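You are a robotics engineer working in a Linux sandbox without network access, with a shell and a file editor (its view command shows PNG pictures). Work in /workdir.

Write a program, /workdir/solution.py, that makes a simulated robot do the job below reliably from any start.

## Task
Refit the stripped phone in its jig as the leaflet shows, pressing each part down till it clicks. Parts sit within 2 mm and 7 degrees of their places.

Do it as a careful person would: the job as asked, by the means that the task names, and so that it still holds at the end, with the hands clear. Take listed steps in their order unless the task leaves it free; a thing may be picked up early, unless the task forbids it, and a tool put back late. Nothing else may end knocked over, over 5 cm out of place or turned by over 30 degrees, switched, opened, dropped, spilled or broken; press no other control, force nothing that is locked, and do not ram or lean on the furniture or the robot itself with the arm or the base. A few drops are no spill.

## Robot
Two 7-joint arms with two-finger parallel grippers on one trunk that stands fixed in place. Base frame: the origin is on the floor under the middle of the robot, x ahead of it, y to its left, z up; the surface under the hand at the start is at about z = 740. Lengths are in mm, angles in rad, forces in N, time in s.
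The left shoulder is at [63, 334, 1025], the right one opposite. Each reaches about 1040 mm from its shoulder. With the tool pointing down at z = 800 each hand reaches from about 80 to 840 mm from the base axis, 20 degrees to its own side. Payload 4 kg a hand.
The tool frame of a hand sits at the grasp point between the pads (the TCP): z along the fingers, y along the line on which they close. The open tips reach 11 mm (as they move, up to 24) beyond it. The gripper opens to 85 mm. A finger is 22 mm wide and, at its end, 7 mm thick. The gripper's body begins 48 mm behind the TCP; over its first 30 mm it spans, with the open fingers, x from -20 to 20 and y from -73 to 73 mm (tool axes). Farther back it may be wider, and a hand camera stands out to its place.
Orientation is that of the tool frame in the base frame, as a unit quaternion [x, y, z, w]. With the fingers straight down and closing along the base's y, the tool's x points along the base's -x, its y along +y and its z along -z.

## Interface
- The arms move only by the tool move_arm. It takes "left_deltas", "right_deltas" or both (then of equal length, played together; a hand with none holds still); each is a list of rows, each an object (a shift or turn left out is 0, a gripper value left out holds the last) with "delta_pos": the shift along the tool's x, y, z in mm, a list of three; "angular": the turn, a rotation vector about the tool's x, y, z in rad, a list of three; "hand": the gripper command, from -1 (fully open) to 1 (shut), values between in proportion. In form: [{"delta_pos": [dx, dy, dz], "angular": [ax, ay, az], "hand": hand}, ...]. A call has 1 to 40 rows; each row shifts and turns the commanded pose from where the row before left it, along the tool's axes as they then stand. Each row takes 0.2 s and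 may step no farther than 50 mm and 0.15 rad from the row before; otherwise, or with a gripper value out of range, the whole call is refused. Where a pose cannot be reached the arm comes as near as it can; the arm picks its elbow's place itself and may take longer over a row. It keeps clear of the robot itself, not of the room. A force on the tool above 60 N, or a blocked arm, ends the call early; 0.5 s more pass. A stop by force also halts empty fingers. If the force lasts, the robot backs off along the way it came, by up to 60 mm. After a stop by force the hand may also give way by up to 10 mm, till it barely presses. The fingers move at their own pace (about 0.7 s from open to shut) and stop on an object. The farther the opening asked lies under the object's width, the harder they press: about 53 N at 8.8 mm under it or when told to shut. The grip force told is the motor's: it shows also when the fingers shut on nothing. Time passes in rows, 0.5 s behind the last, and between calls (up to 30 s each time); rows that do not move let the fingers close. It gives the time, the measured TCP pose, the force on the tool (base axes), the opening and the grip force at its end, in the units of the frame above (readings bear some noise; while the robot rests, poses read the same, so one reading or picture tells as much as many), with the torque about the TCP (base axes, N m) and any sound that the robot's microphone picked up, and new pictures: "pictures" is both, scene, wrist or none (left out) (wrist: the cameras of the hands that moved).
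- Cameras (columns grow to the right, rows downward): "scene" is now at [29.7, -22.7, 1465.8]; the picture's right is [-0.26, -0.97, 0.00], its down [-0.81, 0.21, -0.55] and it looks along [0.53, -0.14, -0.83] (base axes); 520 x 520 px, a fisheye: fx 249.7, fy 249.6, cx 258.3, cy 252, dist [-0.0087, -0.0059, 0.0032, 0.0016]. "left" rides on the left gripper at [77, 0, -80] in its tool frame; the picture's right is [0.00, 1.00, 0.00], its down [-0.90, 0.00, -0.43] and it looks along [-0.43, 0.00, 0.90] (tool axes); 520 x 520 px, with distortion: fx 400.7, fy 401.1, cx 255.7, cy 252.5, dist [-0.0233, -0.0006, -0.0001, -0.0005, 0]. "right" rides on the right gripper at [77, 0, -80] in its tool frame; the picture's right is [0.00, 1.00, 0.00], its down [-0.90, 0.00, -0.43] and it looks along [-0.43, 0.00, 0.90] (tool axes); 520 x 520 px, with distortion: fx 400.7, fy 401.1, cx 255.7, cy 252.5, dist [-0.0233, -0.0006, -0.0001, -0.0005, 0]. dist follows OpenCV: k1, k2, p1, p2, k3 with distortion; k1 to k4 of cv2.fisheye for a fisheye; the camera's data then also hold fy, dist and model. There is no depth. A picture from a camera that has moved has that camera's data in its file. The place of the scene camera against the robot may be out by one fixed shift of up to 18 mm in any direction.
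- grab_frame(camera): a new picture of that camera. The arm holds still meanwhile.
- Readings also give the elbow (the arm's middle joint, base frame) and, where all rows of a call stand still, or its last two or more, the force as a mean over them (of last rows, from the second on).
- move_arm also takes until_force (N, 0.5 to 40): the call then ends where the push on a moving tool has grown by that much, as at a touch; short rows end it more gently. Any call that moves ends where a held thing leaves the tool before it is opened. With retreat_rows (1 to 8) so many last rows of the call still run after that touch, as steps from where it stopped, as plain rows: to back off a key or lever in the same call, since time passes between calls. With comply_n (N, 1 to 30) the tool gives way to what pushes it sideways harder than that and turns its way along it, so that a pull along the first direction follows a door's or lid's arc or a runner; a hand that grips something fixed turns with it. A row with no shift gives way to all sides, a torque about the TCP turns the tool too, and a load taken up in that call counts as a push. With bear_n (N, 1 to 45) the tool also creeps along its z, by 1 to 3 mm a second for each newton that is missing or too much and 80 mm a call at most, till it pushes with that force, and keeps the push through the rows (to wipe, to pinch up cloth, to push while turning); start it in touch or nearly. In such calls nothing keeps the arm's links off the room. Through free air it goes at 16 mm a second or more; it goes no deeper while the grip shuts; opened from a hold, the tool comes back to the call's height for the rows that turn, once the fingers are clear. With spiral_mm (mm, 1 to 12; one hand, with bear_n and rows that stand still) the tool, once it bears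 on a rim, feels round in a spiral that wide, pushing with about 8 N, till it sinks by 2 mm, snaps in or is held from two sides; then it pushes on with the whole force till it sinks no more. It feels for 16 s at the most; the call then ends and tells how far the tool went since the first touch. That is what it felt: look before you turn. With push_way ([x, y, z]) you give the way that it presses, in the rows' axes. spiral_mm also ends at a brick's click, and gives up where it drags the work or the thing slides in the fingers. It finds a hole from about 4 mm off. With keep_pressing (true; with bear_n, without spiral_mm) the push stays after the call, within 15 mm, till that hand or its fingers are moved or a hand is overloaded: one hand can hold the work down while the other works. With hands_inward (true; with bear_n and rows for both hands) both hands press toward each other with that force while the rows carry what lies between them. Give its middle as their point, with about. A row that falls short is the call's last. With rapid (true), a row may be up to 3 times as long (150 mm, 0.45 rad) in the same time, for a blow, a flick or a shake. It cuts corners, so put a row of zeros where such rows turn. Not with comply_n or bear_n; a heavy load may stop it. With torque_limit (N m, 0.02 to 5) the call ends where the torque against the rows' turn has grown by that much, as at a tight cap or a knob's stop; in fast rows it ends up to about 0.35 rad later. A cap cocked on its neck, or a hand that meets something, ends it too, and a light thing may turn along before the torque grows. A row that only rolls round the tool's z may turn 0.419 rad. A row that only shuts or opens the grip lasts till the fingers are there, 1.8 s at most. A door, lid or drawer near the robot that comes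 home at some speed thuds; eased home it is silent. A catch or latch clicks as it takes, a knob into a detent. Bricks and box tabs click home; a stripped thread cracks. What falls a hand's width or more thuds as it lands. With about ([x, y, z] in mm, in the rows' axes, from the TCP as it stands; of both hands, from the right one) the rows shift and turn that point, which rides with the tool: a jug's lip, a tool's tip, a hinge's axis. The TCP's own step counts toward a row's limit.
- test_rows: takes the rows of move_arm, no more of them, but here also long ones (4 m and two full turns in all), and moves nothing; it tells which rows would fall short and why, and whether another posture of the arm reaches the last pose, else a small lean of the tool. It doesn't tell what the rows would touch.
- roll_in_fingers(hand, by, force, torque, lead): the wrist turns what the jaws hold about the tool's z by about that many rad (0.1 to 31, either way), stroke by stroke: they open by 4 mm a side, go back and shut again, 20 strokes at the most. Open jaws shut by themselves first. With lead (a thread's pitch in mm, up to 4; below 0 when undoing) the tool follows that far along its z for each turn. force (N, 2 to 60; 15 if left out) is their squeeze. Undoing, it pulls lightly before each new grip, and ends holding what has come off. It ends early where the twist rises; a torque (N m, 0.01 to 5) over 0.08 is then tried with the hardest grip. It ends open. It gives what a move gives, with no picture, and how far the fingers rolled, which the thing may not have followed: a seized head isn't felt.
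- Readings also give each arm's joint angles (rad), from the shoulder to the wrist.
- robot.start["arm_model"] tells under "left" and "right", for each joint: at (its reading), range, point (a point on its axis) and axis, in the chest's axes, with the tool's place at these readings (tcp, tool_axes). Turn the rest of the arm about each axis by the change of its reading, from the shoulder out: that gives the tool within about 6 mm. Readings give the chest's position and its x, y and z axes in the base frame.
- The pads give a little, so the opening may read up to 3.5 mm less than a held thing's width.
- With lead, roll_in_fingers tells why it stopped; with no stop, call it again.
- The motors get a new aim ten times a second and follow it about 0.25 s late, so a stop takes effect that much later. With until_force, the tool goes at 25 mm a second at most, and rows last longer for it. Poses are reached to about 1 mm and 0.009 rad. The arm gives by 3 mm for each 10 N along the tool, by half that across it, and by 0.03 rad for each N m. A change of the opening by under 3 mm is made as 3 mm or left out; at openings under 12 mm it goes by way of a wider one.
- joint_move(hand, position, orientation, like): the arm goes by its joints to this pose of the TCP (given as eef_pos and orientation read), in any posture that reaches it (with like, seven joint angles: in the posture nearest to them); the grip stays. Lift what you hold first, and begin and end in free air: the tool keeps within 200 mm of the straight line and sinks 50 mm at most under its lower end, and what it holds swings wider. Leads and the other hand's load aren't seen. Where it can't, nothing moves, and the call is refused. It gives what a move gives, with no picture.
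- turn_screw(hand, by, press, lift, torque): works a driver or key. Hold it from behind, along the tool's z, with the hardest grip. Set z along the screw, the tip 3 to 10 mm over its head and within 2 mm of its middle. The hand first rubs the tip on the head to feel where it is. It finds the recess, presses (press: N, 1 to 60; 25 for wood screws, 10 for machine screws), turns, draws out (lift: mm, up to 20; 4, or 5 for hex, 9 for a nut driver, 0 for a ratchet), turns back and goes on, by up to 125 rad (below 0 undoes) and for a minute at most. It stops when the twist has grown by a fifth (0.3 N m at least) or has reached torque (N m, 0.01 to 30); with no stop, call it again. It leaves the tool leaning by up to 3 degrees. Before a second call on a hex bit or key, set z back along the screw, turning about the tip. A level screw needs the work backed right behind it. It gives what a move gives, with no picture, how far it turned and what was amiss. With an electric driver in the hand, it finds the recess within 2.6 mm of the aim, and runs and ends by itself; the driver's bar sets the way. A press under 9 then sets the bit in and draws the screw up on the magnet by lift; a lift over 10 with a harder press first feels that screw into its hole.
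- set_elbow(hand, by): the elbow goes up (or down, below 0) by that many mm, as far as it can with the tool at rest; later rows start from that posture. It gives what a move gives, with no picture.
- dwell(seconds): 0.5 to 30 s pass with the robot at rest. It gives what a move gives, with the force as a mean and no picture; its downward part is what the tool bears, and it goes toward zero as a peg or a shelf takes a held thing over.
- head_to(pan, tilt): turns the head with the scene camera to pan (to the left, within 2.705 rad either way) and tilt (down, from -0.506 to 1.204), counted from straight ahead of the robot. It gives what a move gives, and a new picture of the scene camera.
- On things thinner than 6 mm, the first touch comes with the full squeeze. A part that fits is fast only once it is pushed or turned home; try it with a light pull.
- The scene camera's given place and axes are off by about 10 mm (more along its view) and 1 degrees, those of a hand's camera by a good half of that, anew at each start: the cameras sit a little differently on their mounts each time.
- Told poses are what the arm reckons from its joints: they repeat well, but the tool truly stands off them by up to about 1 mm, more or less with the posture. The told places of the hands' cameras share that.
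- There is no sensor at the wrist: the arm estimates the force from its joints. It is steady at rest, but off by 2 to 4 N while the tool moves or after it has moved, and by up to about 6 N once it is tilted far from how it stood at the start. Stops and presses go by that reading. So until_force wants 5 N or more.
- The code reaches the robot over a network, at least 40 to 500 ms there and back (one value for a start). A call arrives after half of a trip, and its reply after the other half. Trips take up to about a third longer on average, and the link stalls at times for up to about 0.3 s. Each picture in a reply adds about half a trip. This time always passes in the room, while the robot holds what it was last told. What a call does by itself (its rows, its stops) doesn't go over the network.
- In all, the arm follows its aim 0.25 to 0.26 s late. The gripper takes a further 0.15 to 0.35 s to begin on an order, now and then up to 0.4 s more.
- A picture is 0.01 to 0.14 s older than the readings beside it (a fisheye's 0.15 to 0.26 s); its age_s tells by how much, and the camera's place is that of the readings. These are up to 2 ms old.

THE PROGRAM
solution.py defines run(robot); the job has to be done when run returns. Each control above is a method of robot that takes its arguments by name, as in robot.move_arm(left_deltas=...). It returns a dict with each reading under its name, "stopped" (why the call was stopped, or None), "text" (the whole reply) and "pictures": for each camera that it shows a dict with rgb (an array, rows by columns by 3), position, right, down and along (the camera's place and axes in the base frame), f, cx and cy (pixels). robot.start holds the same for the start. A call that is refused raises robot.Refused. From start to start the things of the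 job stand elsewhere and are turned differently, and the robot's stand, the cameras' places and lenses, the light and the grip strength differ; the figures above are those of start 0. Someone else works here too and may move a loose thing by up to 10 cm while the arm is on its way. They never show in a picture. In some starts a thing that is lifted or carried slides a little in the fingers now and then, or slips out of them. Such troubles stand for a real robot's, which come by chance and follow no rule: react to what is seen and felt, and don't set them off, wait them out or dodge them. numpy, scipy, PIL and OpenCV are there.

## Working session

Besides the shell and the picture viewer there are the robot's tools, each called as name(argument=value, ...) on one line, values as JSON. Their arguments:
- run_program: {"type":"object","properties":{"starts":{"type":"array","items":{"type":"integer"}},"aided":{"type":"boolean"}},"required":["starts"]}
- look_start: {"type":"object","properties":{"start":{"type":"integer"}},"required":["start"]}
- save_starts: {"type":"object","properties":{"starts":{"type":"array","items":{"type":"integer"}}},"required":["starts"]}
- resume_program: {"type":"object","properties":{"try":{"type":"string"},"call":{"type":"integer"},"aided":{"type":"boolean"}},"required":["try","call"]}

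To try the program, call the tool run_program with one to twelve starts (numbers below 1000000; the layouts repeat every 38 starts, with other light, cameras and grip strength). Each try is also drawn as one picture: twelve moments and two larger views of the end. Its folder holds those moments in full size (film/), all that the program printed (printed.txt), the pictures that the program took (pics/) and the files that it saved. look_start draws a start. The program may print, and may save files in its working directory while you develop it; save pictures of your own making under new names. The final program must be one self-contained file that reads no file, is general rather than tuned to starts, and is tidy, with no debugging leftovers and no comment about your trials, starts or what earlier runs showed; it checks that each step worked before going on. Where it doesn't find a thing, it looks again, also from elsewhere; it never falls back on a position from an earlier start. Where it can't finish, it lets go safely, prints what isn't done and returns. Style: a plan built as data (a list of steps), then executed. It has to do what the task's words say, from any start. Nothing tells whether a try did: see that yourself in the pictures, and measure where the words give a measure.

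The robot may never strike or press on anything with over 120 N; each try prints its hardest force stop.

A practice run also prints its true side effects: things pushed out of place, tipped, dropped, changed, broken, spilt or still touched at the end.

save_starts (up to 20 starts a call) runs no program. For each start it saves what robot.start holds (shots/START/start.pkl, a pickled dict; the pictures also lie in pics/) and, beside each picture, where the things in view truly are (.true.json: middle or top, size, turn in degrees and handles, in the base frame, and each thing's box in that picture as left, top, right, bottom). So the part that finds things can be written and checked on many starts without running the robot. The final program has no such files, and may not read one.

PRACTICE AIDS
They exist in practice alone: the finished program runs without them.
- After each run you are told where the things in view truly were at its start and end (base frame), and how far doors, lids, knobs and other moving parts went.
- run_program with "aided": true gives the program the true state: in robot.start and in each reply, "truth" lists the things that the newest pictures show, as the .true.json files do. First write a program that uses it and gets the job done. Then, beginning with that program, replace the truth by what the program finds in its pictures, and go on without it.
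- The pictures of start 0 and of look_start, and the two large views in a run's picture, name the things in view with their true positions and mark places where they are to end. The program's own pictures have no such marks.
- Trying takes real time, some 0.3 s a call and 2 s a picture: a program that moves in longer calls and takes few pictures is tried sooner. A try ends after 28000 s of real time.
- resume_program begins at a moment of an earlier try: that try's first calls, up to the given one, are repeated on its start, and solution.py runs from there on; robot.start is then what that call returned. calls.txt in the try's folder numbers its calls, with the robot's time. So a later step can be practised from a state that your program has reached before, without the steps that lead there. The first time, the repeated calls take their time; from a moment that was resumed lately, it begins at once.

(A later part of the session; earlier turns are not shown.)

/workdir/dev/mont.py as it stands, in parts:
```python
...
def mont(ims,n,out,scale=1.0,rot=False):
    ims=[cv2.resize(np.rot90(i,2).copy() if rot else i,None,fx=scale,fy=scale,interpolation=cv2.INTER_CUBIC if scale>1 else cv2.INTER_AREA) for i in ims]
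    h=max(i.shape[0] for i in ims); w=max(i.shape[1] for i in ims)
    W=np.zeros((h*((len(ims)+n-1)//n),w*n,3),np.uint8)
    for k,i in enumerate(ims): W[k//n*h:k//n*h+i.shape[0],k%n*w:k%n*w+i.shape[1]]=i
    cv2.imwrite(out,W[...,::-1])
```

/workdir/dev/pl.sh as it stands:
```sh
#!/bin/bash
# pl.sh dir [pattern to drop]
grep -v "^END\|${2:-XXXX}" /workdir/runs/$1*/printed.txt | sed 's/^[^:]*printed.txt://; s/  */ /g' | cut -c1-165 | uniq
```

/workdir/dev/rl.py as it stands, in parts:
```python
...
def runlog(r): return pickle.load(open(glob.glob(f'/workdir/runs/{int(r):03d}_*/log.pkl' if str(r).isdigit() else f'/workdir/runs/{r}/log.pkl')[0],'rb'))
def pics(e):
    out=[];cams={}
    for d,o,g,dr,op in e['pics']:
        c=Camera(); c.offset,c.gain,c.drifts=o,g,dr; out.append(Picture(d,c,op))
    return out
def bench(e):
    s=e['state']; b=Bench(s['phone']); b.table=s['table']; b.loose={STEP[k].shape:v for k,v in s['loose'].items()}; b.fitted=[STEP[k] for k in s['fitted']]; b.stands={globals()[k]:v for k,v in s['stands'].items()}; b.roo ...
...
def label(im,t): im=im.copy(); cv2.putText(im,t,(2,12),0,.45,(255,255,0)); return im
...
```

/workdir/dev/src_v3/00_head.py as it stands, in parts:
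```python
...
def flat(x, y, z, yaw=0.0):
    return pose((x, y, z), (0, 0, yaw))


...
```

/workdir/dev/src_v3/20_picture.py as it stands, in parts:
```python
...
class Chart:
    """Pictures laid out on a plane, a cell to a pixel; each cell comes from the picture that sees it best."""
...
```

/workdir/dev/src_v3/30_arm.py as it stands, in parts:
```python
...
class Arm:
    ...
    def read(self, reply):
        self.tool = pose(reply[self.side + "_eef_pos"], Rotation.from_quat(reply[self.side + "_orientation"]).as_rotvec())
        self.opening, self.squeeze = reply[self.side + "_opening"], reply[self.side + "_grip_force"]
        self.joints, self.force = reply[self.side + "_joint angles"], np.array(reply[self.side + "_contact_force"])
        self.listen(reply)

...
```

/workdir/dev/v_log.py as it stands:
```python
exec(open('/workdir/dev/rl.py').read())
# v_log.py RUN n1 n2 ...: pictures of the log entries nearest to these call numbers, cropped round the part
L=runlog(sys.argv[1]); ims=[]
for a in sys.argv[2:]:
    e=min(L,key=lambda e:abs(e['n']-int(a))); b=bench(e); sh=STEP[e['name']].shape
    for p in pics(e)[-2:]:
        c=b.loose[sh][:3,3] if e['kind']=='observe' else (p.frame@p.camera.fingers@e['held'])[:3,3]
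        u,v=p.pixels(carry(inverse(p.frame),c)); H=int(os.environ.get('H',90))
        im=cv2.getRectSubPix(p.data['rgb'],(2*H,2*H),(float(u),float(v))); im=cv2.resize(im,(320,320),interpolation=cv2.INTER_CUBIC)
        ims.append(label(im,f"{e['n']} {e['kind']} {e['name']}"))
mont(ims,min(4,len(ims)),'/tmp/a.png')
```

```bash
cd /workdir; grep -n "pop\|snap\|ribbon\|guard" runs/034_start186/printed.txt | sed 's/  */ /g' | cut -c1-170 | tail -70; grep -c pop runs/034_start*/printed.txt
```

```text
307:[711] measure plug guard 0.84 (650.8,344.3,742.8 y58.5 t0) true(652,344,745 y-122 t0) 
308:[711] choose plug guard seat left cost 1.79 open 28 w 18.5 put -0.1 lean 0.10 at [648.6 341. 770.2] yaw -2.12
309:[717] measure plug guard 0.84 (651.2,344.3,742.9 y58.7 t0) true(652,344,745 y-122 t0) 
310:[717] choose plug guard seat left cost 1.37 open 28 w 18.5 put -0.1 lean 0.10 at [649.3 341.2 770.2] yaw -2.12
311:[717] MAKE plug guard seat
318:[740] choose plug guard press left cost 0.12 open 28 lean 0.00 at [605.7 80.3 790.3] yaw -1.57
319:[748] measure plug guard 0.87 (605.7,80.7,761.1 y-90.1 t0) true(607,80,763 y-90 t0) rel(-0.16,0.08,1.24 y-0.3 t0.0)
320:[748] choose plug guard press left cost 0.00 open 28 lean 0.00 at [605.7 80.6 790.4] yaw -1.57
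321:[748] MAKE plug guard press
323:[757] move_arm ['heard: snap'] None
325:[758] move_arm ['heard: pop'] None
326:plug guard: it does not click
328:[761] choose plug guard seat left cost 0.87 open 28 w 18.5 put 0.1 lean 0.10 at [605.7 81.8 787.3] yaw -1.57
329:[769] measure plug guard 0.87 (606.4,80.4,760.9 y-90.1 t0) true(607,79,763 y-90 t0) rel(0.30,0.47,0.84 y-0.4 t0.0)
330:[769] choose plug guard seat left cost 0.76 open 28 w 18.5 put 0.1 lean 0.10 at [606.4 81.5 787.1] yaw -1.57
331:[769] MAKE plug guard seat
337:[785] choose plug guard press left cost 0.12 open 28 lean 0.00 at [605.8 80.6 790.4] yaw -1.56
338:[791] measure plug guard 0.87 (606.0,80.1,761.3 y-89.2 t0) true(607,79,763 y-89 t0) rel(0.13,0.27,1.64 y0.6 t0.0)
339:[791] choose plug guard press left cost 0.01 open 28 lean 0.00 at [605.7 80.3 790.2] yaw -1.57
340:[791] MAKE plug guard press
341:[799] move_arm ['heard: snap'] 
344:[801] move_arm ['heard: pop'] None
345:plug guard: it does not click
347:[804] choose plug guard seat left cost 0.90 open 28 w 18.5 put 0 lean 0.00 at [606. 83.1 787. ] yaw 1.58
348:[812] measure plug guard 0.92 (606.7,79.7,761.1 y-91.3 t0) true(607,80,763 y-91 t0) rel(-0.30,0.28,1.01 y-1.5 t0.0)
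349:[812] choose plug guard seat left cost 0.89 open 28 w 18.5 put 0.1 lean 0.10 at [606.7 78.7 787.3] yaw 1.55
350:[812] MAKE plug guard seat
356:[830] choose plug guard press left cost 0.12 open 28 lean 0.00 at [606.6 79.5 790.5] yaw 1.58
357:[838] measure plug guard 0.92 (607.1,80.0,761.1 y90.0 t0) true(607,80,763 y-90 t0) rel(-0.15,0.41,1.07 y-0.3 t0.0)
358:[838] choose plug guard press left cost 0.00 open 28 lean 0.00 at [606.7 79.8 790.6] yaw 1.58
359:[838] MAKE plug guard press
360:[846] move_arm ['heard: snap'] 
363:[848] move_arm ['heard: pop'] None
364:plug guard: it does not click
366:[851] choose plug guard seat right cost 1.80 open 28 w 18.5 put 0.1 lean 0.10 at [607.1 81. 787.3] yaw -1.57
367:[859] measure plug guard 0.80 (606.3,80.3,763.2 y92.3 t0) true(607,80,763 y-88 t0) rel(0.03,-0.35,1.47 y2.2 t0.0)
368:[859] choose plug guard seat right cost 1.07 open 28 w 18.5 put 0.1 lean 0.10 at [606.3 81.4 789.4] yaw -1.53
369:[859] MAKE plug guard seat
375:[877] choose plug guard press right cost 0.46 open 28 lean 0.00 at [606.1 80.5 792.9] yaw -1.57
376:[885] measure plug guard 0.84 (605.7,80.3,763.6 y90.0 t0) true(606,79,763 y-90 t0) rel(0.15,-0.14,1.13 y-0.0 t0.0)
377:[885] choose plug guard press right cost 0.34 open 28 lean 0.00 at [605.9 80.4 793. ] yaw -1.57
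378:[885] MAKE plug guard press
380:[894] move_arm ['heard: snap'] None
382:[895] move_arm ['heard: pop'] None
383:plug guard: it does not click
385:[898] choose plug guard seat right cost 1.42 open 28 w 18.5 put -0.1 lean 0.10 at [605.7 81.3 789.8] yaw 1.57
386:[906] measure plug guard 0.88 (606.6,80.1,763.6 y90.9 t0) true(607,79,763 y-89 t0) rel(0.33,-0.15,1.11 y1.0 t0.0)
387:[906] choose plug guard seat right cost 1.06 open 28 w 18.5 put -0.1 lean 0.10 at [606.6 81.1 789.8] yaw 1.59
388:[906] MAKE plug guard seat
394:[924] choose plug guard press right cost 0.51 open 28 lean 0.00 at [606.7 80.4 792.9] yaw 1.57
395:[932] measure plug guard 0.88 (607.6,80.8,762.9 y89.5 t0) true(607,80,763 y-90 t0) rel(-0.27,0.31,0.77 y-0.4 t0.0)
396:[932] choose plug guard press right cost 0.40 open 28 lean 0.00 at [607.3 80.5 792.7] yaw 1.57
397:[932] MAKE plug guard press
399:[941] move_arm ['heard: snap'] None
401:[942] move_arm ['heard: pop'] None
402:plug guard: it does not click
404:[945] choose plug guard seat left cost 2.56 open 28 w 18.5 put -0.2 lean 0.20 at [607.6 78.7 789.9] yaw -1.58
405:[953] measure plug guard 0.87 (605.6,80.1,761.2 y89.4 t0) true(607,79,763 y-91 t0) rel(1.40,-1.48,-0.92 y-0.2 t0.0)
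406:[953] choose plug guard seat left cost 3.10 open 28 w 18.5 put -0.2 lean 0.20 at [605.6 82.1 789. ] yaw 1.56
407:[959] measure plug guard 0.84 (607.1,80.4,760.6 y89.5 t0) true(607,79,763 y-91 t0) rel(1.18,0.20,-0.98 y0.1 t0.0)
408:[959] choose plug guard seat left cost 2.73 open 28 w 18.5 put -0.2 lean 0.20 at [607.1 82.4 788.5] yaw 1.56
409:[959] MAKE plug guard seat
415:[975] choose plug guard press left cost 0.24 open 28 lean 0.00 at [606.6 81. 791.8] yaw 1.57
416:[981] measure plug guard 0.91 (606.8,78.3,762.0 y90.4 t0) true(607,79,763 y-90 t0) rel(2.55,0.34,1.90 y-0.0 t0.0)
417:[981] choose plug guard seat left cost 2.16 open 28 w 18.5 put -0.2 lean 0.20 at [606.8 76.2 789. ] yaw -1.56
418:[987] measure plug guard 0.86 (606.0,79.5,761.5 y90.2 t0) true(607,79,763 y-90 t0) rel(0.17,0.30,1.41 y-0.1 t0.0)
419:[987] choose plug guard press left cost 0.24 open 28 lean 0.00 at [605.7 79.6 790.6] yaw -1.57
420:[987] MAKE plug guard press
422:[996] move_arm ['heard: snap'] None
425:plug guard: clicked home
runs/034_start152/printed.txt:0
runs/034_start153/printed.txt:0
runs/034_start155/printed.txt:0
runs/034_start157/printed.txt:0
runs/034_start158/printed.txt:0
runs/034_start165/printed.txt:0
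runs/034_start168/printed.txt:0
runs/034_start169/printed.txt:0
runs/034_start173/printed.txt:2
runs/034_start175/printed.txt:0
runs/034_start178/printed.txt:0
runs/034_start186/printed.txt:5
```

```bash
cd /workdir; for s in 153 155 157 165 168 175; do echo == $s; grep -A14 "MAKE ribbon press" runs/034_start$s/printed.txt | grep -v "choose\|plug guard" | sed 's/  */ /g' | cut -c1-120; grep "measure ribbon" runs/034_start$s/printed.txt | tail -1 | cut -c1-170; done
```

```text
== 153
[602] MAKE ribbon press
[608] feel F8 True miss [ 0.28 -0.04 8.62] z 790.7
[609] move_arm ['heard: snap'] None
[609] bear F18 [606.1 34.5 789.5] F [-1.2 -1.5 15.5]
[611] after true(607,35,762 y-90 t0) 
ribbon: clicked home
[622] feel F6 True miss [-0.18 -0.24 7.77] z 763.9
[628] grip 14.5 -> 18.4 20.5N z 765.3
[631] held 0.77 shift [-0.4 -0.14 0. ] turn [-0. -0. 0.1] phone (626.1,44.9,760.8 y-89.8 t0) true(606,79,775 y90 t0)
[633] feel F8 True miss [ 0.19 0.05 10.25] z 789.2
[636] after true(607,79,763 y90 t0) (607.1,79.2,764.0 y-90.0 t0)
[602]   measure ribbon 0.77 (606.8,35.6,762.8 y-89.9 t0) true(607,35,763 y-90 t0) rel(-0.64,0.32,0.55 y0.1 t0.0)
== 155
[578] MAKE ribbon press
[584] feel F8 True miss [0.48 0.6 9.45] z 791.4
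[585] move_arm ['heard: snap'] None
[585] bear F18 [657.2 -14.6 789.7] F [-1.7 -1.1 14.7]
[587] after true(657,-15,762 y-90 t0) 
ribbon: clicked home
[600] feel F6 True miss [ 0.9 -0.02 7.76] z 771.6
[601] feel F25 False miss [-2.01 1.4 0.7 ] z 769.3
[602] after true(796,364,740 y-114 t0) (774.4,368.4,740.1 y65.6 t0)
[578]   measure ribbon 0.79 (657.7,-14.8,763.0 y-90.1 t0) true(658,-15,763 y-90 t0) rel(-0.22,0.46,0.85 y-0.0 t0.0)
== 157
[519] MAKE ribbon press
[527] feel F8 True miss [0.45 0.1 8.98] z 791.0
[528] move_arm ['heard: snap'] None
[528] bear F18 [657.4 -14.2 789.6] F [-2.2 -0.1 15.9]
[530] after true(656,-14,762 y-90 t0) 
ribbon: clicked home
[543] feel F6 True miss [-0.44 0.21 8.22] z 763.3
[549] grip 14.5 -> 18.4 26.2N z 765.0
[552] held 0.82 shift [-0.45 0.05 -0. ] turn [ 0. -0.1 0.1] phone (675.7,-4.5,760.0 y-90.2 t0) true(657,31,775 y-90 t0)
[554] feel F8 True miss [ 0.42 -0.31 9.79] z 788.2
[557] after true(657,29,763 y-90 t0) (657.2,29.4,762.8 y-90.4 t0)
[519]   measure ribbon 0.80 (656.7,-13.7,763.3 y-90.4 t0) true(657,-14,763 y-90 t0) rel(-0.47,-0.20,1.15 y-0.4 t0.0)
== 165
[490] MAKE ribbon press
[498] feel F8 True miss [0.43 0.7 9.1 ] z 791.3
[499] move_arm ['heard: snap'] None
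[499] bear F18 [657.1 -14.8 789.8] F [-2.4 -0.2 15.7]
[501] after true(657,-15,762 y-90 t0) 
ribbon: clicked home
[512] feel F6 True miss [0.83 0.22 8.74] z 764.2
[516] grip 14.5 -> 18.5 18.5N z 765.4
[519] held 0.63 shift [ 0.39 -0.03 0. ] turn [ 0. -0.1 -0.1] phone (675.5,-4.6,760.6 y-89.7 t0) true(657,29,774 y90 t1)
[521] feel F8 True miss [ 0.1 -0.23 10.71] z 789.4
[524] after true(657,29,763 y90 t0) (656.5,29.3,764.1 y-89.8 t0)
[490]   measure ribbon 0.81 (656.6,-15.2,763.4 y-89.4 t0) true(657,-15,763 y-89 t0) rel(0.19,0.13,1.07 y0.4 t0.0)
== 168
[594] MAKE ribbon press
[600] feel F8 True miss [0.22 0.47 9.09] z 791.5
[601] move_arm ['heard: snap'] None
[601] bear F18 [606.5 -63.9 789.5] F [-0.9 -2.5 17.6]
[603] after true(607,-64,762 y-90 t0) 
ribbon: clicked home
[614] feel F6 True miss [0.42 0.69 8.36] z 764.1
[618] grip 14.5 -> 18.3 31.5N z 765.7
[621] held 0.62 shift [-1.08 -0.07 -0. ] turn [-0. 0.1 0.5] phone (625.3,-53.7,760.9 y-89.8 t0) true(606,-21,775 y90 t0)
[625] feel F8 True miss [ 0.37 -0.55 9.52] z 788.8
[628] after true(607,-20,763 y91 t0) (606.6,-20.1,763.4 y-90.0 t0)
[594]   measure ribbon 0.86 (606.6,-63.8,763.3 y-89.9 t0) true(607,-64,763 y-90 t0) rel(-0.18,0.17,0.69 y-0.1 t0.0)
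== 175
[665] MAKE ribbon press
[671] move_arm ['heard: snap'] 
[671] feel F8 True miss [0.19 0.05 8.9 ] z 790.1
[672] bear F18 [607.2 -14.8 789.6] F [-4.1 -1.6 17.2]
[674] after true(607,-15,762 y-90 t0) 
ribbon: clicked home
[685] feel F6 True miss [ 0.09 -0.84 8.42] z 763.7
[689] grip 14.5 -> 18.9 20.4N z 764.8
[692] held 0.67 shift [-0.22 0.07 0. ] turn [0. 0.1 0. ] phone (626.6,-4.7,760.0 y-90.2 t0) true(606,29,774 y-90 t0)
[696] feel F8 True miss [ 0.08 -0.13 10.95] z 788.9
[699] after true(608,29,763 y-90 t0) (607.8,29.5,763.5 y-90.4 t0)
[665]   measure ribbon 0.78 (606.6,-14.7,762.1 y-90.1 t0) true(607,-15,763 y-90 t0) rel(-0.16,-0.39,0.77 y-0.2 t0.0)
```

```bash
cd /workdir; python3 -c "
from PIL import Image
a=Image.open('runs/034_start173/film.png'); print(a.size)
"; sed -n 255,306p runs/034_start186/printed.txt | sed 's/  */ /g' | cut -c1-150 | grep -v choose; ls runs/034_start173/pics | tail -5
```

```text
(1280, 1000)
[587] MAKE battery seat
[595] grip 49.6 -> 49.9 0.1N z 787.2
battery: the part is not in the fingers
[596] after true(626,40,760 y-89 t1) (626.6,42.1,764.8 y-90.0 t0)
[604] measure battery 0.68 (625.5,40.0,758.5 y-89.4 t0) true(626,40,760 y-89 t1) rel(-2.69,0.23,0.30 y0.4 t0.0)
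[604] MAKE battery seat
[610] feel F6 True miss [-0.03 0.05 6.68] z 778.1
[614] grip 49.6 -> 54.1 19.7N z 781.3
[617] held 0.78 shift [ 0.16 -0.17 0.01] turn [-0. 1.5 -0.1] phone (625.1,46.3,758.1 y-89.8 t0) true(626,37,774 y-90 t1)
[621] feel F8 True miss [ 0.42 -0.43 9.53] z 781.9
[624] after true(627,37,761 y-90 t0) (625.6,36.9,758.7 y-89.7 t0)
[632] measure battery 0.74 (625.5,36.8,758.3 y-90.0 t0) true(627,37,761 y-90 t0) rel(0.58,0.27,0.84 y-0.1 t0.0)
[632] MAKE battery press
[640] feel F8 True miss [ 0.07 0.39 10.39] z 788.2
[641] bear F18 [625.3 37.5 787.9] F [-3.8 1.6 17.7]
[642] bear F24 [625.2 37.4 787.8] F [-2.8 1. 24.9]
[643] move_arm ['heard: snap'] None
[643] bear F30 [624.7 37.7 787.1] F [-4.5 1.6 28. ]
[645] after true(626,36,760 y-90 t0) 
battery: clicked home
[653] measure ribbon 0.75 (701.6,-162.1,751.5 y94.3 t0) true(702,-162,752 y-86 t0) 
[653] MAKE ribbon seat
[658] grip 7.8 -> 12.0 17.1N z 777.6
[661] held 0.65 shift [-0.67 -0.17 -0.07] turn [ 0. 0.1 -0. ] phone (625.0,46.6,757.2 y-90.1 t0) true(607,36,772 y-90 t0)
[665] feel F8 True miss [ 0.16 0.09 12.81] z 788.9
[668] after true(607,35,763 y-91 t0) (606.2,36.7,760.5 y-90.1 t0)
[674] measure ribbon 0.81 (606.4,36.0,763.1 y-90.9 t0) true(607,35,763 y-91 t0) rel(0.43,1.15,3.99 y-0.6 t0.0)
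[674] MAKE ribbon press
[680] feel F8 True miss [ 0.83 0.47 12.64] z 791.6
[681] move_arm ['heard: snap'] None
[681] bear F18 [605.7 36.7 790.7] F [-2.4 -1.5 16.4]
[683] after true(608,36,762 y-91 t1) 
ribbon: clicked home
[691] measure plug guard 0.60 (660.7,350.5,746.3 y40.8 t38) true(661,349,745 y-140 t42) 
[697] measure plug guard 0.60 (659.9,349.8,744.5 y40.5 t35) true(661,349,745 y-140 t42) 
[697] MAKE plug guard push
[702] feel F6 True miss [0.24 0.14 4.96] z 767.4
[703] feel F25 False miss [0.49 0.86 1.6 ] z 767.5
[705] after true(652,344,745 y-122 t0) (642.1,345.7,744.5 y40.5 t35)
531_left.png
554_left.json
554_left.png
557_left.json
557_left.png
```

View /workdir/runs/034_start173/film.png

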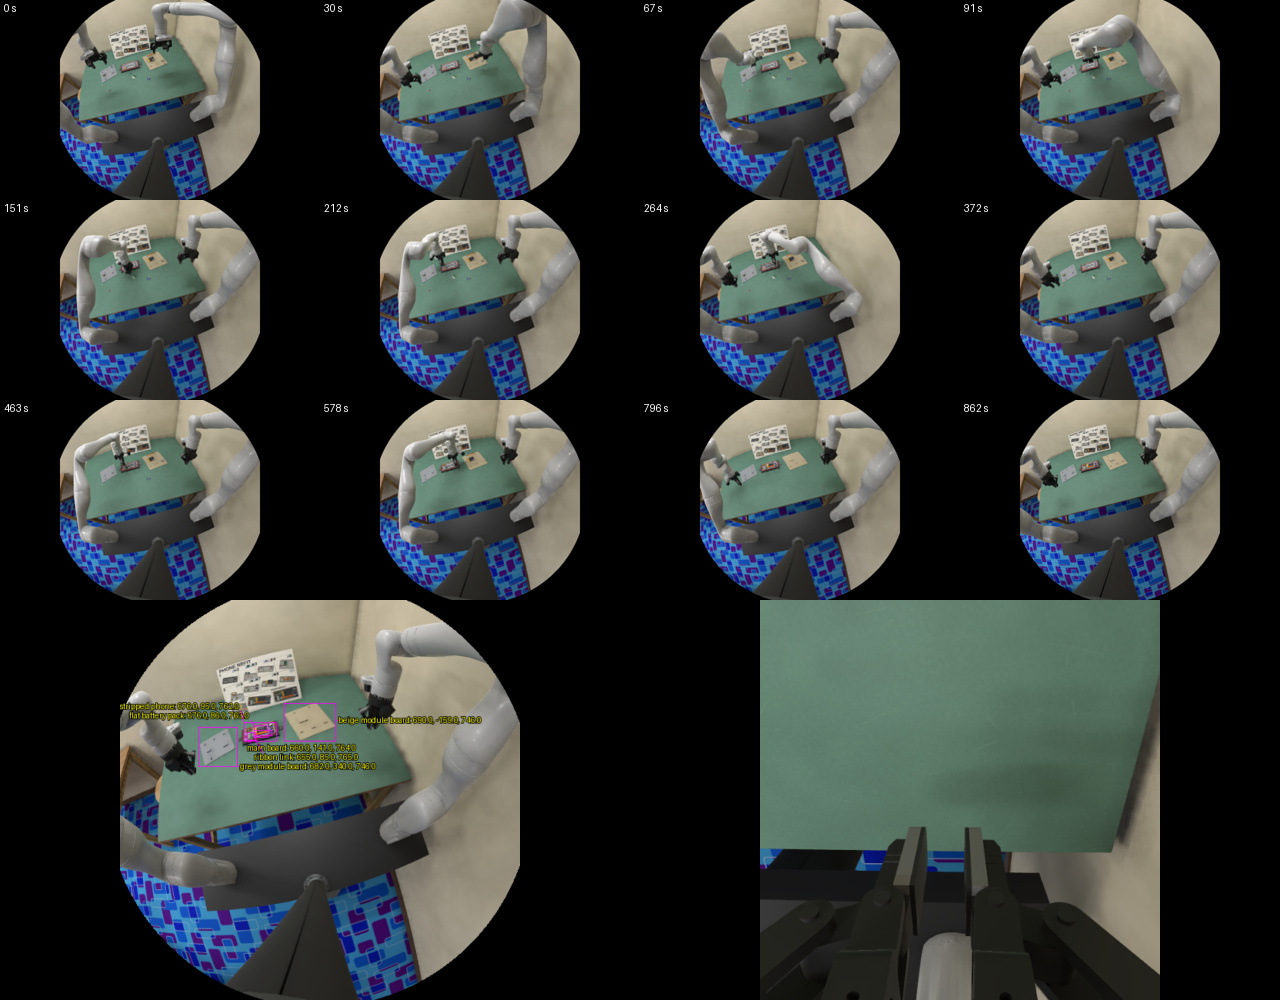

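```bash
cd /workdir; cat dev/rl.py; cat > /tmp/v.py <<'E'
exec(open('/workdir/dev/rl.py').read())
ims=[]
for run,ns in (('034_start173',(456,508)),('034_start186',(674,748)),('034_start157',(519,563))):
    L=runlog(run)
    for n in ns:
        e=min(L,key=lambda e:abs(e['n']-n)); b=bench(e)
        p=pics(e)[0]
        c=Chart([p],b.phone@flat(10,-19,5.5),(125,44),0.2)
        ims.append(label(np.clip(c.rgb[::-1]*1.2,0,255).astype(np.uint8).copy(),f"{run} {e['n']} {e['name']}"))
mont(ims,2,'/tmp/a.png')
E
python3 /tmp/v.py
```

```text
exec(open('/workdir/dev/lib.py').read())
import time,os
STEP={s.name:s for s in PLAN}
TRUE={'small camera':'small camera','large camera':'large camera','buzzer':'buzzer motor','earpiece':'earpiece','main board':'main board','camera clamp':'camera clamp','speaker':'speaker box','charging board':'charging board','battery':'flat battery pack','ribbon':'ribbon link','plug guard':'plug guard'}
def runlog(r): return pickle.load(open(glob.glob(f'/workdir/runs/{int(r):03d}_*/log.pkl' if str(r).isdigit() else f'/workdir/runs/{r}/log.pkl')[0],'rb'))
def pics(e):
    out=[];cams={}
    for d,o,g,dr,op in e['pics']:
        c=Camera(); c.offset,c.gain,c.drifts=o,g,dr; out.append(Picture(d,c,op))
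    return out
def bench(e):
    s=e['state']; b=Bench(s['phone']); b.table=s['table']; b.loose={STEP[k].shape:v for k,v in s['loose'].items()}; b.fitted=[STEP[k] for k in s['fitted']]; b.stands={globals()[k]:v for k,v in s['stands'].items()}; b.room=Boxes([(0,-900,b.table),(1200,900,1000)]); b.leads={st.shape:[] for st in PLAN}; return b
def tpose(t): return flat(*t['centre'][:2],t['foot_top_z'][0],math.radians(t['yaw']))
def P(p): return f"({p[0,3]:.1f},{p[1,3]:.1f},{p[2,3]:.1f} y{math.degrees(yaw_of(p)):.1f} t{math.degrees(tilt_of(p)):.0f})"
def label(im,t): im=im.copy(); cv2.putText(im,t,(2,12),0,.45,(255,255,0)); return im
def show(ch): return np.clip(ch.rgb,0,255).astype(np.uint8).transpose(1,0,2)[::-1,::-1].copy()
```

View /tmp/a.png

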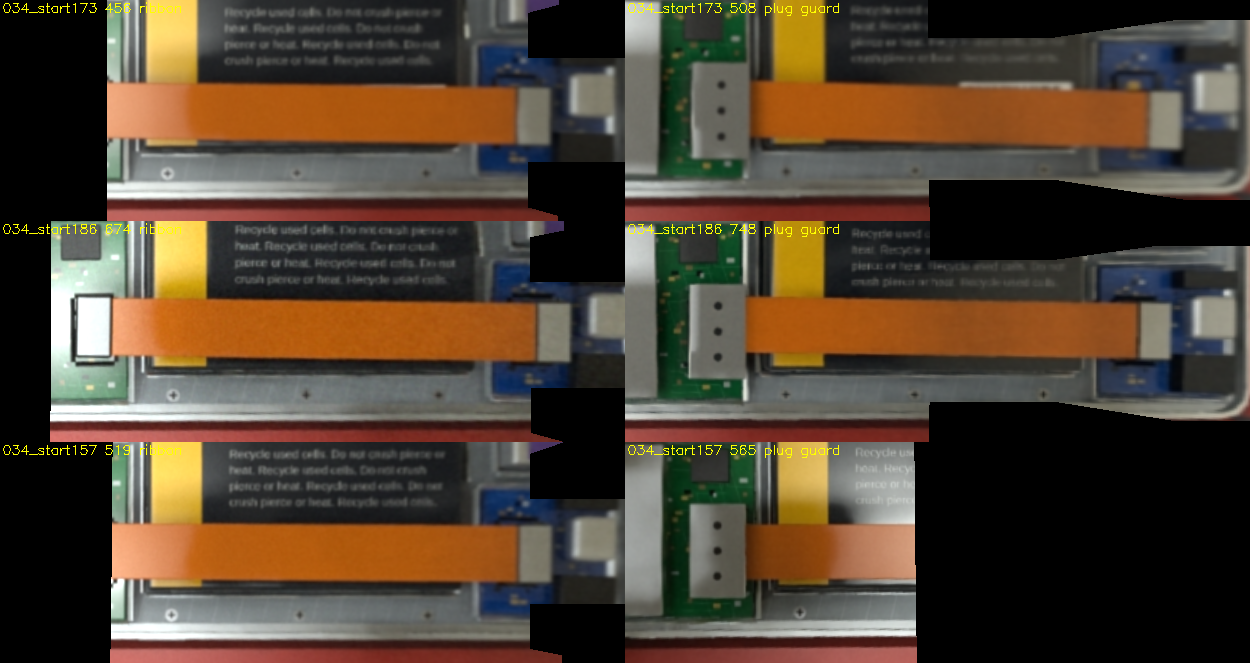

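```bash
cd /workdir; dev/pl.sh 034_start152 "bear F" | awk '/speaker: clicked/{p=1} p' | head -120 | cut -c1-150
```

```text
speaker: clicked home
[333] choose ribbon aside right cost 7.40 open 21 w 11.8 put 0 lean 0.00 at [ 559.2 -122.6 777.5] yaw -1.36
[341] measure ribbon 0.72 (568.6,-165.4,751.7 y102.1 t0) true(569,-166,752 y-78 t0) 
[341] choose ribbon aside right cost 7.02 open 21 w 11.8 put 0 lean 0.00 at [ 577.8 -208.3 777.4] yaw -1.36
[345] measure ribbon 0.77 (568.4,-165.5,750.7 y101.9 t0) true(569,-166,752 y-78 t0) 
[345] choose ribbon aside right cost 7.02 open 21 w 11.8 put 0 lean 0.00 at [ 577.5 -208.5 777.3] yaw -1.36
[345] MAKE ribbon aside
[350] grip 7.8 -> 12.0 27.8N z 777.2
[354] feel F6 True miss [0.4 0.47 4.61] z 765.1
[357] after true(501,40,740 y-90 t0) (500.5,40.4,739.6 y89.8 t0)
[357] choose charging board push right cost 6.24 open 35 by [ 24. -24.] lean 0.10 at [ 537.6 -133.4 771.4] yaw -2.36
[363] measure charging board 0.73 (547.3,-160.3,744.6 y-87.8 t0) true(548,-161,745 y-88 t0) 
[363] choose charging board push right cost 5.79 open 35 by [ 24. -24.] lean 0.10 at [ 537.9 -132.9 771.4] yaw -2.36
[363] MAKE charging board push
[368] feel F6 True miss [-0.16 -0.09 5.93] z 769.3
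[369] feel F25 False miss [0.69 0.26 1.3 ] z 769.1
[371] after true(560,-180,745 y-93 t0) (572.1,-183.9,745.1 y-87.8 t0)
[371] choose charging board seat right cost 1.81 open 34 w 25.4 put 0 lean 0.00 at [ 572.4 -191.1 770.3] yaw -1.53
[377] measure charging board 0.72 (559.2,-179.2,744.3 y-92.7 t0) true(560,-180,745 y-93 t0) 
[377] choose charging board seat right cost 1.52 open 34 w 25.4 put 0 lean 0.00 at [ 559. -186.2 770.2] yaw -1.62
[377] MAKE charging board seat
[380] feel F6 True miss [ 1.34 0.21 13.08] z 773.3
charging board: something is in the way of the fingers
[381] after true(560,-180,745 y-93 t0) (559.3,-179.0,745.0 y-92.7 t0)
[381] choose charging board seat right cost 1.82 open 34 w 25.4 put 0 lean 0.00 at [ 559. -186.2 770.2] yaw 1.52
[385] measure charging board 0.64 (559.4,-180.1,744.5 y-92.8 t0) true(560,-180,745 y-93 t0) 
[385] choose charging board seat right cost 1.42 open 34 w 25.4 put 0 lean 0.00 at [ 559. -187.5 770.3] yaw 1.52
[385] MAKE charging board seat
[388] feel F6 True miss [ 1.39 -1. 12.24] z 772.5
charging board: something is in the way of the fingers
[389] after true(560,-180,745 y-93 t0) (559.4,-180.3,745.0 y-92.8 t0)
[389] choose charging board seat right cost 2.92 open 34 w 25.4 put 0 lean 0.00 at [ 559. -187.5 770.3] yaw 1.52
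[393] measure charging board 0.65 (559.1,-180.3,744.6 y-93.5 t0) true(560,-180,745 y-93 t0) 
[393] choose charging board seat right cost 2.93 open 34 w 25.4 put 0 lean 0.00 at [ 558.7 -187.7 770.3] yaw 1.51
[393] MAKE charging board seat
[396] feel F6 True miss [ 0.25 -0.34 12.8 ] z 773.1
charging board: something is in the way of the fingers
[397] after true(560,-180,745 y-93 t0) (559.1,-180.5,745.1 y-93.5 t0)
[397] choose charging board seat left cost 2.98 open 34 w 25.4 put 0 lean 0.00 at [ 558.7 -187.7 770.3] yaw 1.51
[405] measure charging board 0.69 (559.7,-180.6,745.4 y-93.1 t0) true(560,-180,745 y-93 t0) 
[405] choose charging board seat left cost 2.19 open 34 w 25.4 put 0 lean 0.00 at [ 559.3 -187.7 770.5] yaw 1.52
[405] MAKE charging board seat
[410] feel F6 True miss [ 1.12 -1.04 13.15] z 773.6
charging board: something is in the way of the fingers
[411] after true(559,-180,745 y-93 t0) (559.7,-180.5,745.2 y-93.1 t0)
[411] choose charging board seat left cost 2.74 open 34 w 25.4 put 0 lean 0.00 at [ 559.3 -187.7 770.5] yaw -1.63
[417] measure charging board 0.69 (559.4,-179.5,744.8 y-93.1 t0) true(559,-180,745 y-93 t0) 
[417] choose charging board seat left cost 2.33 open 34 w 25.4 put 0 lean 0.00 at [ 559. -186.5 770.3] yaw -1.62
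[417] MAKE charging board seat
[420] feel F6 True miss [ 2.44 -0.05 7.78] z 768.1
[429] grip 21.4 -> 22.0 1.2N z 772.8
charging board: the part is not in the fingers
[430] after true(554,-178,745 y-92 t0) (559.3,-179.4,745.1 y-93.1 t0)
[430] choose charging board seat right cost 3.72 open 34 w 25.4 put 0 lean 0.00 at [ 559. -186.5 770.3] yaw -1.62
[436] measure charging board 0.72 (553.3,-177.2,744.5 y-91.6 t0) true(554,-178,745 y-92 t0) 
[436] choose charging board seat right cost 3.78 open 30 w 25.4 put 0 lean 0.00 at [ 553.1 -187.2 770.3] yaw -1.60
[436] MAKE charging board seat
[443] feel F6 True miss [ 1.52 -0.12 9.44] z 769.7
[453] grip 21.4 -> 22.0 0.3N z 772.3
charging board: the part is not in the fingers
[454] after true(553,-178,745 y-92 t0) (553.4,-177.0,745.0 y-91.6 t0)
[454] choose battery aside right cost 4.71 open 63 w 53.6 put 0 lean 0.00 at [ 496.6 -150.3 771.8] yaw -1.36
[460] measure battery 0.83 (504.8,-148.8,750.9 y-99.3 t0) true(505,-149,752 y-99 t0) 
[460] choose battery aside right cost 5.11 open 63 w 53.6 put 0 lean 0.00 at [ 504.7 -148.4 773.2] yaw -1.73
[464] measure battery 0.82 (505.0,-148.7,751.0 y-99.3 t0) true(505,-149,752 y-99 t0) 
[464] choose battery aside right cost 4.57 open 63 w 53.6 put 0 lean 0.00 at [ 505.1 -148.4 773.2] yaw -1.73
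[464] MAKE battery aside
[467] feel F6 True miss [ 0.08 -0.03 6.23] z 769.4
[471] grip 49.6 -> 54.0 23.6N z 772.1
[475] feel F6 True miss [0.2 0.19 4.33] z 760.5
[478] after true(441,-21,740 y-90 t0) (440.3,-19.8,739.5 y-90.0 t0)
[478] choose charging board seat left cost 4.39 open 34 w 25.4 put 0 lean 0.00 at [ 552.6 -183.9 770. ] yaw 1.54
[486] measure charging board 0.69 (553.6,-178.1,744.8 y-92.1 t0) true(553,-178,745 y-92 t0) 
[486] choose charging board seat left cost 3.61 open 34 w 25.4 put 0 lean 0.00 at [ 553.3 -185.4 770.3] yaw 1.53
[486] MAKE charging board seat
[491] feel F6 True miss [0.12 0. 7.68] z 768.0
[495] grip 21.4 -> 24.8 17.6N z 770.1
[498] held 0.50 shift [-0.64 -0.02 -0. ] turn [0. 0.4 0.2] phone (626.2,45.2,759.8 y-89.7 t0) true(608,-14,774 y-90 t0)
[502] feel F8 True miss [ 1.27 -0.74 13.02] z 789.0
[508] feel F8 True miss [ 0.97 -0.74 12.92] z 788.9
[514] feel F8 True miss [ 0.97 -0.74 13.02] z 789.0
[517] after true(607,-15,761 y-89 t0) (608.5,-15.7,761.8 y-89.6 t0)
[517] choose charging board press left cost 0.01 open 34 lean 0.00 at [607.5 -18.9 789.4] yaw 1.58
[525] measure charging board 0.59 (607.4,-14.6,760.7 y-88.5 t0) true(607,-15,761 y-89 t0) rel(-0.36,0.01,0.72 y1.3 t0.0)
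[525] choose charging board press left cost 0.00 open 34 lean 0.00 at [607.4 -18.9 789.6] yaw 1.57
[525] MAKE charging board press
[533] feel F8 True miss [ 0.43 -0.76 10.05] z 789.7
[535] move_arm ['heard: snap'] None
[537] after true(607,-15,760 y-89 t0) 
charging board: clicked home
[537] choose battery seat left cost 0.51 open 63 w 53.6 put 0 lean 0.00 at [440.3 -19.8 761.2] yaw 1.57
[545] measure battery 0.80 (440.9,-21.0,739.6 y-90.2 t0) true(441,-21,740 y-90 t0) 
[545] choose battery seat left cost 0.29 open 63 w 53.6 put 0 lean 0.00 at [440.9 -21.2 761.3] yaw 1.57
[545] MAKE battery seat
[550] feel F6 True miss [-0.01 -0.03 7.01] z 758.3
[553] grip 49.6 -> 54.0 23.5N z 760.4
[556] held 0.61 shift [ 0.04 -0.11 0.01] turn [-0.3 1.2 -0.4] phone (626.1,44.9,760.1 y-90.0 t0) true(626,37,773 y-90 t0)
[558] feel F8 True miss [ 0.78 -0.41 10.66] z 782.2
[561] after true(627,36,761 y-90 t0) (626.9,35.4,761.9 y-90.0 t1)
[561] choose battery press left cost 0.02 open 63 lean 0.00 at [626.1 35.9 790.5] yaw 1.57
[569] measure battery 0.75 (626.5,35.8,760.7 y-90.4 t0) true(627,36,761 y-90 t0) rel(-0.18,0.37,0.68 y-0.4 t0.0)
[569] choose battery press left cost 0.00 open 63 lean 0.00 at [626.2 35.6 790.4] yaw 1.57
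[569] MAKE battery press
[577] feel F8 True miss [-0.08 -0.39 9.83] z 790.2
[581] move_arm ['heard: snap'] None
[583] after true(626,36,760 y-90 t0) 
battery: clicked home
[583] choose ribbon seat left cost 1.20 open 21 w 11.8 put 0 lean 0.00 at [501.3 87.1 765.3] yaw -1.57
[591] measure ribbon 0.84 (501.1,40.0,739.0 y89.9 t0) true(501,40,740 y-90 t0) 
[591] choose ribbon seat left cost 0.91 open 21 w 11.8 put 0 lean 0.00 at [501.2 87.7 765.3] yaw -1.57
[591] MAKE ribbon seat
[596] feel F6 True miss [ 0.85 -0.11 8.84] z 764.1
[600] grip 7.8 -> 12.0 28.2N z 765.2
[602] move_arm [] stopped in row 6 (left hand): the held thing left the tool; the commanded pose is now the measured one
ribbon: the left arm: stopped in row 6 (left hand): the held thing left the tool; the commanded pose is now the measured one
[604] after true(501,40,774 y-90 t0) (607.6,34.8,764.2 y-89.8 t0)
[604] choose ribbon press left cost 0.01 open 21 lean 0.00 at [607.2 34.6 791.5] yaw -1.57
[612] measure ribbon 0.38 (562.2,46.7,753.1 y75.8 t19) true(501,40,774 y-90 t0) 
[612] choose ribbon drag left cost 4.17 open 35 by [-26. 15.] lean 0.00 at [550.3 4.3 792. ] yaw -1.57
[620] measure ribbon 0.70 (554.8,39.8,743.6 y-99.7 t180) true(501,40,774 y-90 t0) 
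```

```bash
cd /workdir; dev/pl.sh 034_start152 "bear F" | awk '/\[620\] measure/{p=1} p' | head -14 | cut -c1-150; H=130 python3 dev/v_log.py 034_start152 377 436 620 630; grep -n "ribbon" runs/034_start152/printed.txt | tail -3 | cut -c1-200
```

```text
[620] measure ribbon 0.70 (554.8,39.8,743.6 y-99.7 t180) true(501,40,774 y-90 t0) 
[620] choose ribbon look left cost 0.30 open 45 lean 0.00 at [554.8 39.8 796.4] yaw -1.57
[620] MAKE ribbon look
ribbon: there is no way to take it
[620] after true(501,40,774 y-90 t0) (554.8,39.8,744.4 y-99.7 t180)
[620] choose ribbon look left cost 0.60 open 45 lean 0.00 at [554.8 39.8 826.4] yaw -1.57
[628] measure ribbon 0.70 (554.9,39.2,743.1 y80.3 t180) true(501,40,774 y-90 t0) 
[628] choose ribbon look left cost 0.60 open 45 lean 0.00 at [554.9 39.7 826.3] yaw -1.57
[628] MAKE ribbon look
ribbon: there is no way to take it
[628] after true(501,40,774 y-90 t0) (554.9,39.7,744.3 y80.3 t180)
[628] choose ribbon look right cost 0.70 open 45 lean 0.00 at [554.9 39.7 796.3] yaw -3.14
[636] measure ribbon 0.72 (554.4,39.9,743.6 y80.5 t180) true(501,40,774 y-90 t0) 
[636] choose ribbon look right cost 0.30 open 45 lean 0.00 at [554.7 39.9 796.4] yaw -3.14
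396:[766] MAKE ribbon look
397:ribbon: there is no way to take it
399:Stopped: the ribbon could not be fitted. Not fitted: ribbon, plug guard.
```

View /tmp/a.png

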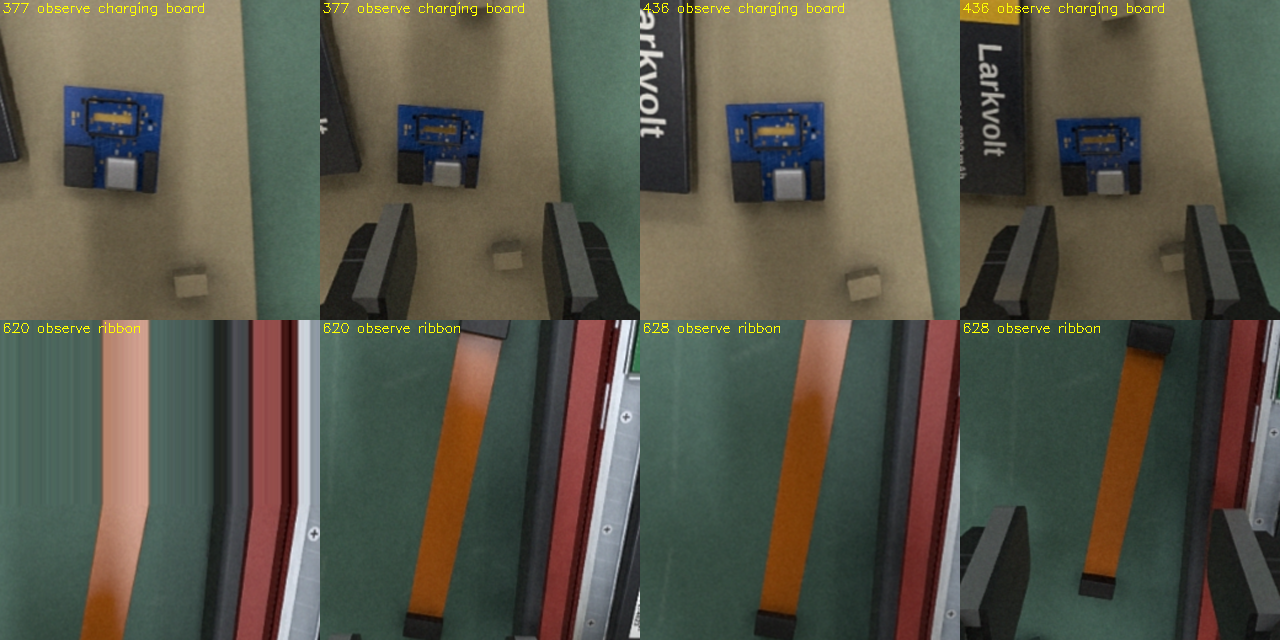

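```bash
cd /workdir; grep -A6 "left the tool; the commanded pose is now the measured one$" runs/0{29,34}_start*/printed.txt | grep "measure [a-z]\|arm: stopped" | sed 's/runs\///; s/printed.txt//; s/  */ /g; s/: the [a-z]* arm.*//' | cut -c1-150; echo; dev/pl.sh 034_start158 "bear F" | awk '/main board: clicked/{p=1} p' | head -24 | cut -c1-150
```

```text
029_start127/-[479] measure buzzer 0.61 (658.5,-58.1,763.0 y27.4 t0) true(659,-60,760 y-153 t0) rel(0.11,-20.21,2.87 y-62.4 t0.0)
029_start127/-[513] measure buzzer 0.56 (658.4,-60.6,759.3 y26.7 t0) true(658,-59,760 y-153 t0) rel(2.71,-21.10,-0.77 y-63.1 t0.0)
029_start127/-[521] measure buzzer 0.76 (658.4,-59.8,760.0 y26.8 t0) true(658,-59,760 y-153 t0) rel(2.12,-20.64,-0.01 y-63.1 t0.0)
029_start129/-[359] measure main board 0.63 (700.7,-53.8,763.6 y-80.9 t5) true(701,-54,762 y-81 t5) rel(-5.67,-10.04,3.87 y9.1 t4.9)
029_start129/-[723] measure ribbon 0.85 (600.0,-49.9,737.8 y86.5 t0) true(600,-50,740 y-94 t0) 
029_start129/-[729] measure ribbon 0.82 (600.3,-50.1,739.0 y86.4 t0) true(600,-50,740 y-94 t0) 
029_start129/-[778] measure plug guard 0.82 (792.1,13.0,739.1 y4.2 t0) true(792,13,740 y5 t0) 
034_start152/:ribbon
034_start152/-[612] measure ribbon 0.38 (562.2,46.7,753.1 y75.8 t19) true(501,40,774 y-90 t0) 
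034_start152/-[620] measure ribbon 0.70 (554.8,39.8,743.6 y-99.7 t180) true(501,40,774 y-90 t0) 
034_start153/:main board
034_start153/-[244] measure main board 0.65 (591.1,156.1,748.9 y-73.2 t30) true(590,157,740 y-73 t31) 
034_start155/:buzzer
034_start155/-[181] measure buzzer 0.12 (498.8,-63.1,745.0 y153.4 t0) true(494,-62,740 y-27 t0) 
034_start155/:earpiece
034_start155/-[263] measure earpiece 0.61 (539.5,53.5,744.5 y142.9 t180) true(539,53,740 y143 t180) 
034_start155/-[271] measure earpiece 0.61 (538.8,53.2,743.7 y143.0 t180) true(539,53,740 y143 t180) 
034_start155/:battery
034_start155/-[520] measure battery 0.80 (645.5,-205.2,751.6 y-73.4 t0) true(645,-206,752 y-74 t0) 
034_start175/:battery
034_start175/-[600] measure battery 0.79 (625.2,-222.2,750.7 y-104.7 t0) true(625,-222,752 y-105 t0) 
034_start186/-[454] measure charging board 0.62 (540.0,-329.9,740.1 y113.1 t0) true(540,-331,740 y113 t0) 

main board: clicked home
[261] choose camera clamp seat left cost 1.89 open 26 w 17.4 put -0.1 lean 0.10 at [634.3 199.2 778.1] yaw 1.52
[269] measure camera clamp 0.81 (634.5,198.2,751.7 y87.3 t0) true(634,198,752 y-93 t0) 
[269] choose camera clamp seat left cost 1.09 open 26 w 17.4 put -0.1 lean 0.10 at [634.5 199. 778.4] yaw 1.52
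[269] MAKE camera clamp seat
[274] grip 13.4 -> 17.7 17.9N z 778.4
[277] held 0.71 shift [-0.04 -0.14 0.01] turn [ 0.2 -0.3 -0.3] phone (626.6,-55.4,760.2 y-90.0 t0) true(648,-1,775 y-90 t0)
[279] feel F8 True miss [ 0.35 -0.05 12.57] z 792.4
camera clamp: the part is not in the fingers
[282] after true(652,-4,760 y-90 t23) (648.9,-3.5,766.2 y-90.2 t0)
[282] choose camera clamp press left cost 0.37 open 26 lean 0.00 at [648.6 -3.2 793.3] yaw 1.57
[288] measure camera clamp 0.57 (651.2,-4.1,763.7 y90.3 t24) true(652,-4,760 y-90 t23) rel(1.29,3.31,1.10 y0.2 t24.1)
[288] choose camera clamp look left cost 0.64 open 45 lean 0.00 at [651.2 -4.1 815.6] yaw 1.57
[288] MAKE camera clamp look
camera clamp: there is no way to take it
[288] after true(652,-4,760 y-90 t23) (651.2,-4.1,763.7 y90.3 t24)
[288] choose camera clamp look left cost 0.80 open 45 lean 0.10 at [650.1 -2.2 815.5] yaw 2.09
[296] measure camera clamp 0.65 (651.3,-4.5,763.8 y90.5 t22) true(652,-4,760 y-90 t23) rel(1.37,3.39,0.99 y0.4 t22.0)
[296] choose camera clamp look left cost 0.40 open 45 lean 0.10 at [650.2 -2.6 815.6] yaw 2.09
[296] MAKE camera clamp look
camera clamp: there is no way to take it
[296] after true(652,-4,760 y-90 t23) (651.3,-4.5,763.8 y90.5 t22)
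[296] choose camera clamp look left cost 0.75 open 45 lean 0.10 at [650.2 -2.6 845.6] yaw 2.09
[302] measure camera clamp 0.65 (651.5,-4.4,764.0 y90.5 t22) true(652,-4,760 y-90 t23) rel(1.38,3.38,1.04 y0.3 t22.1)
```

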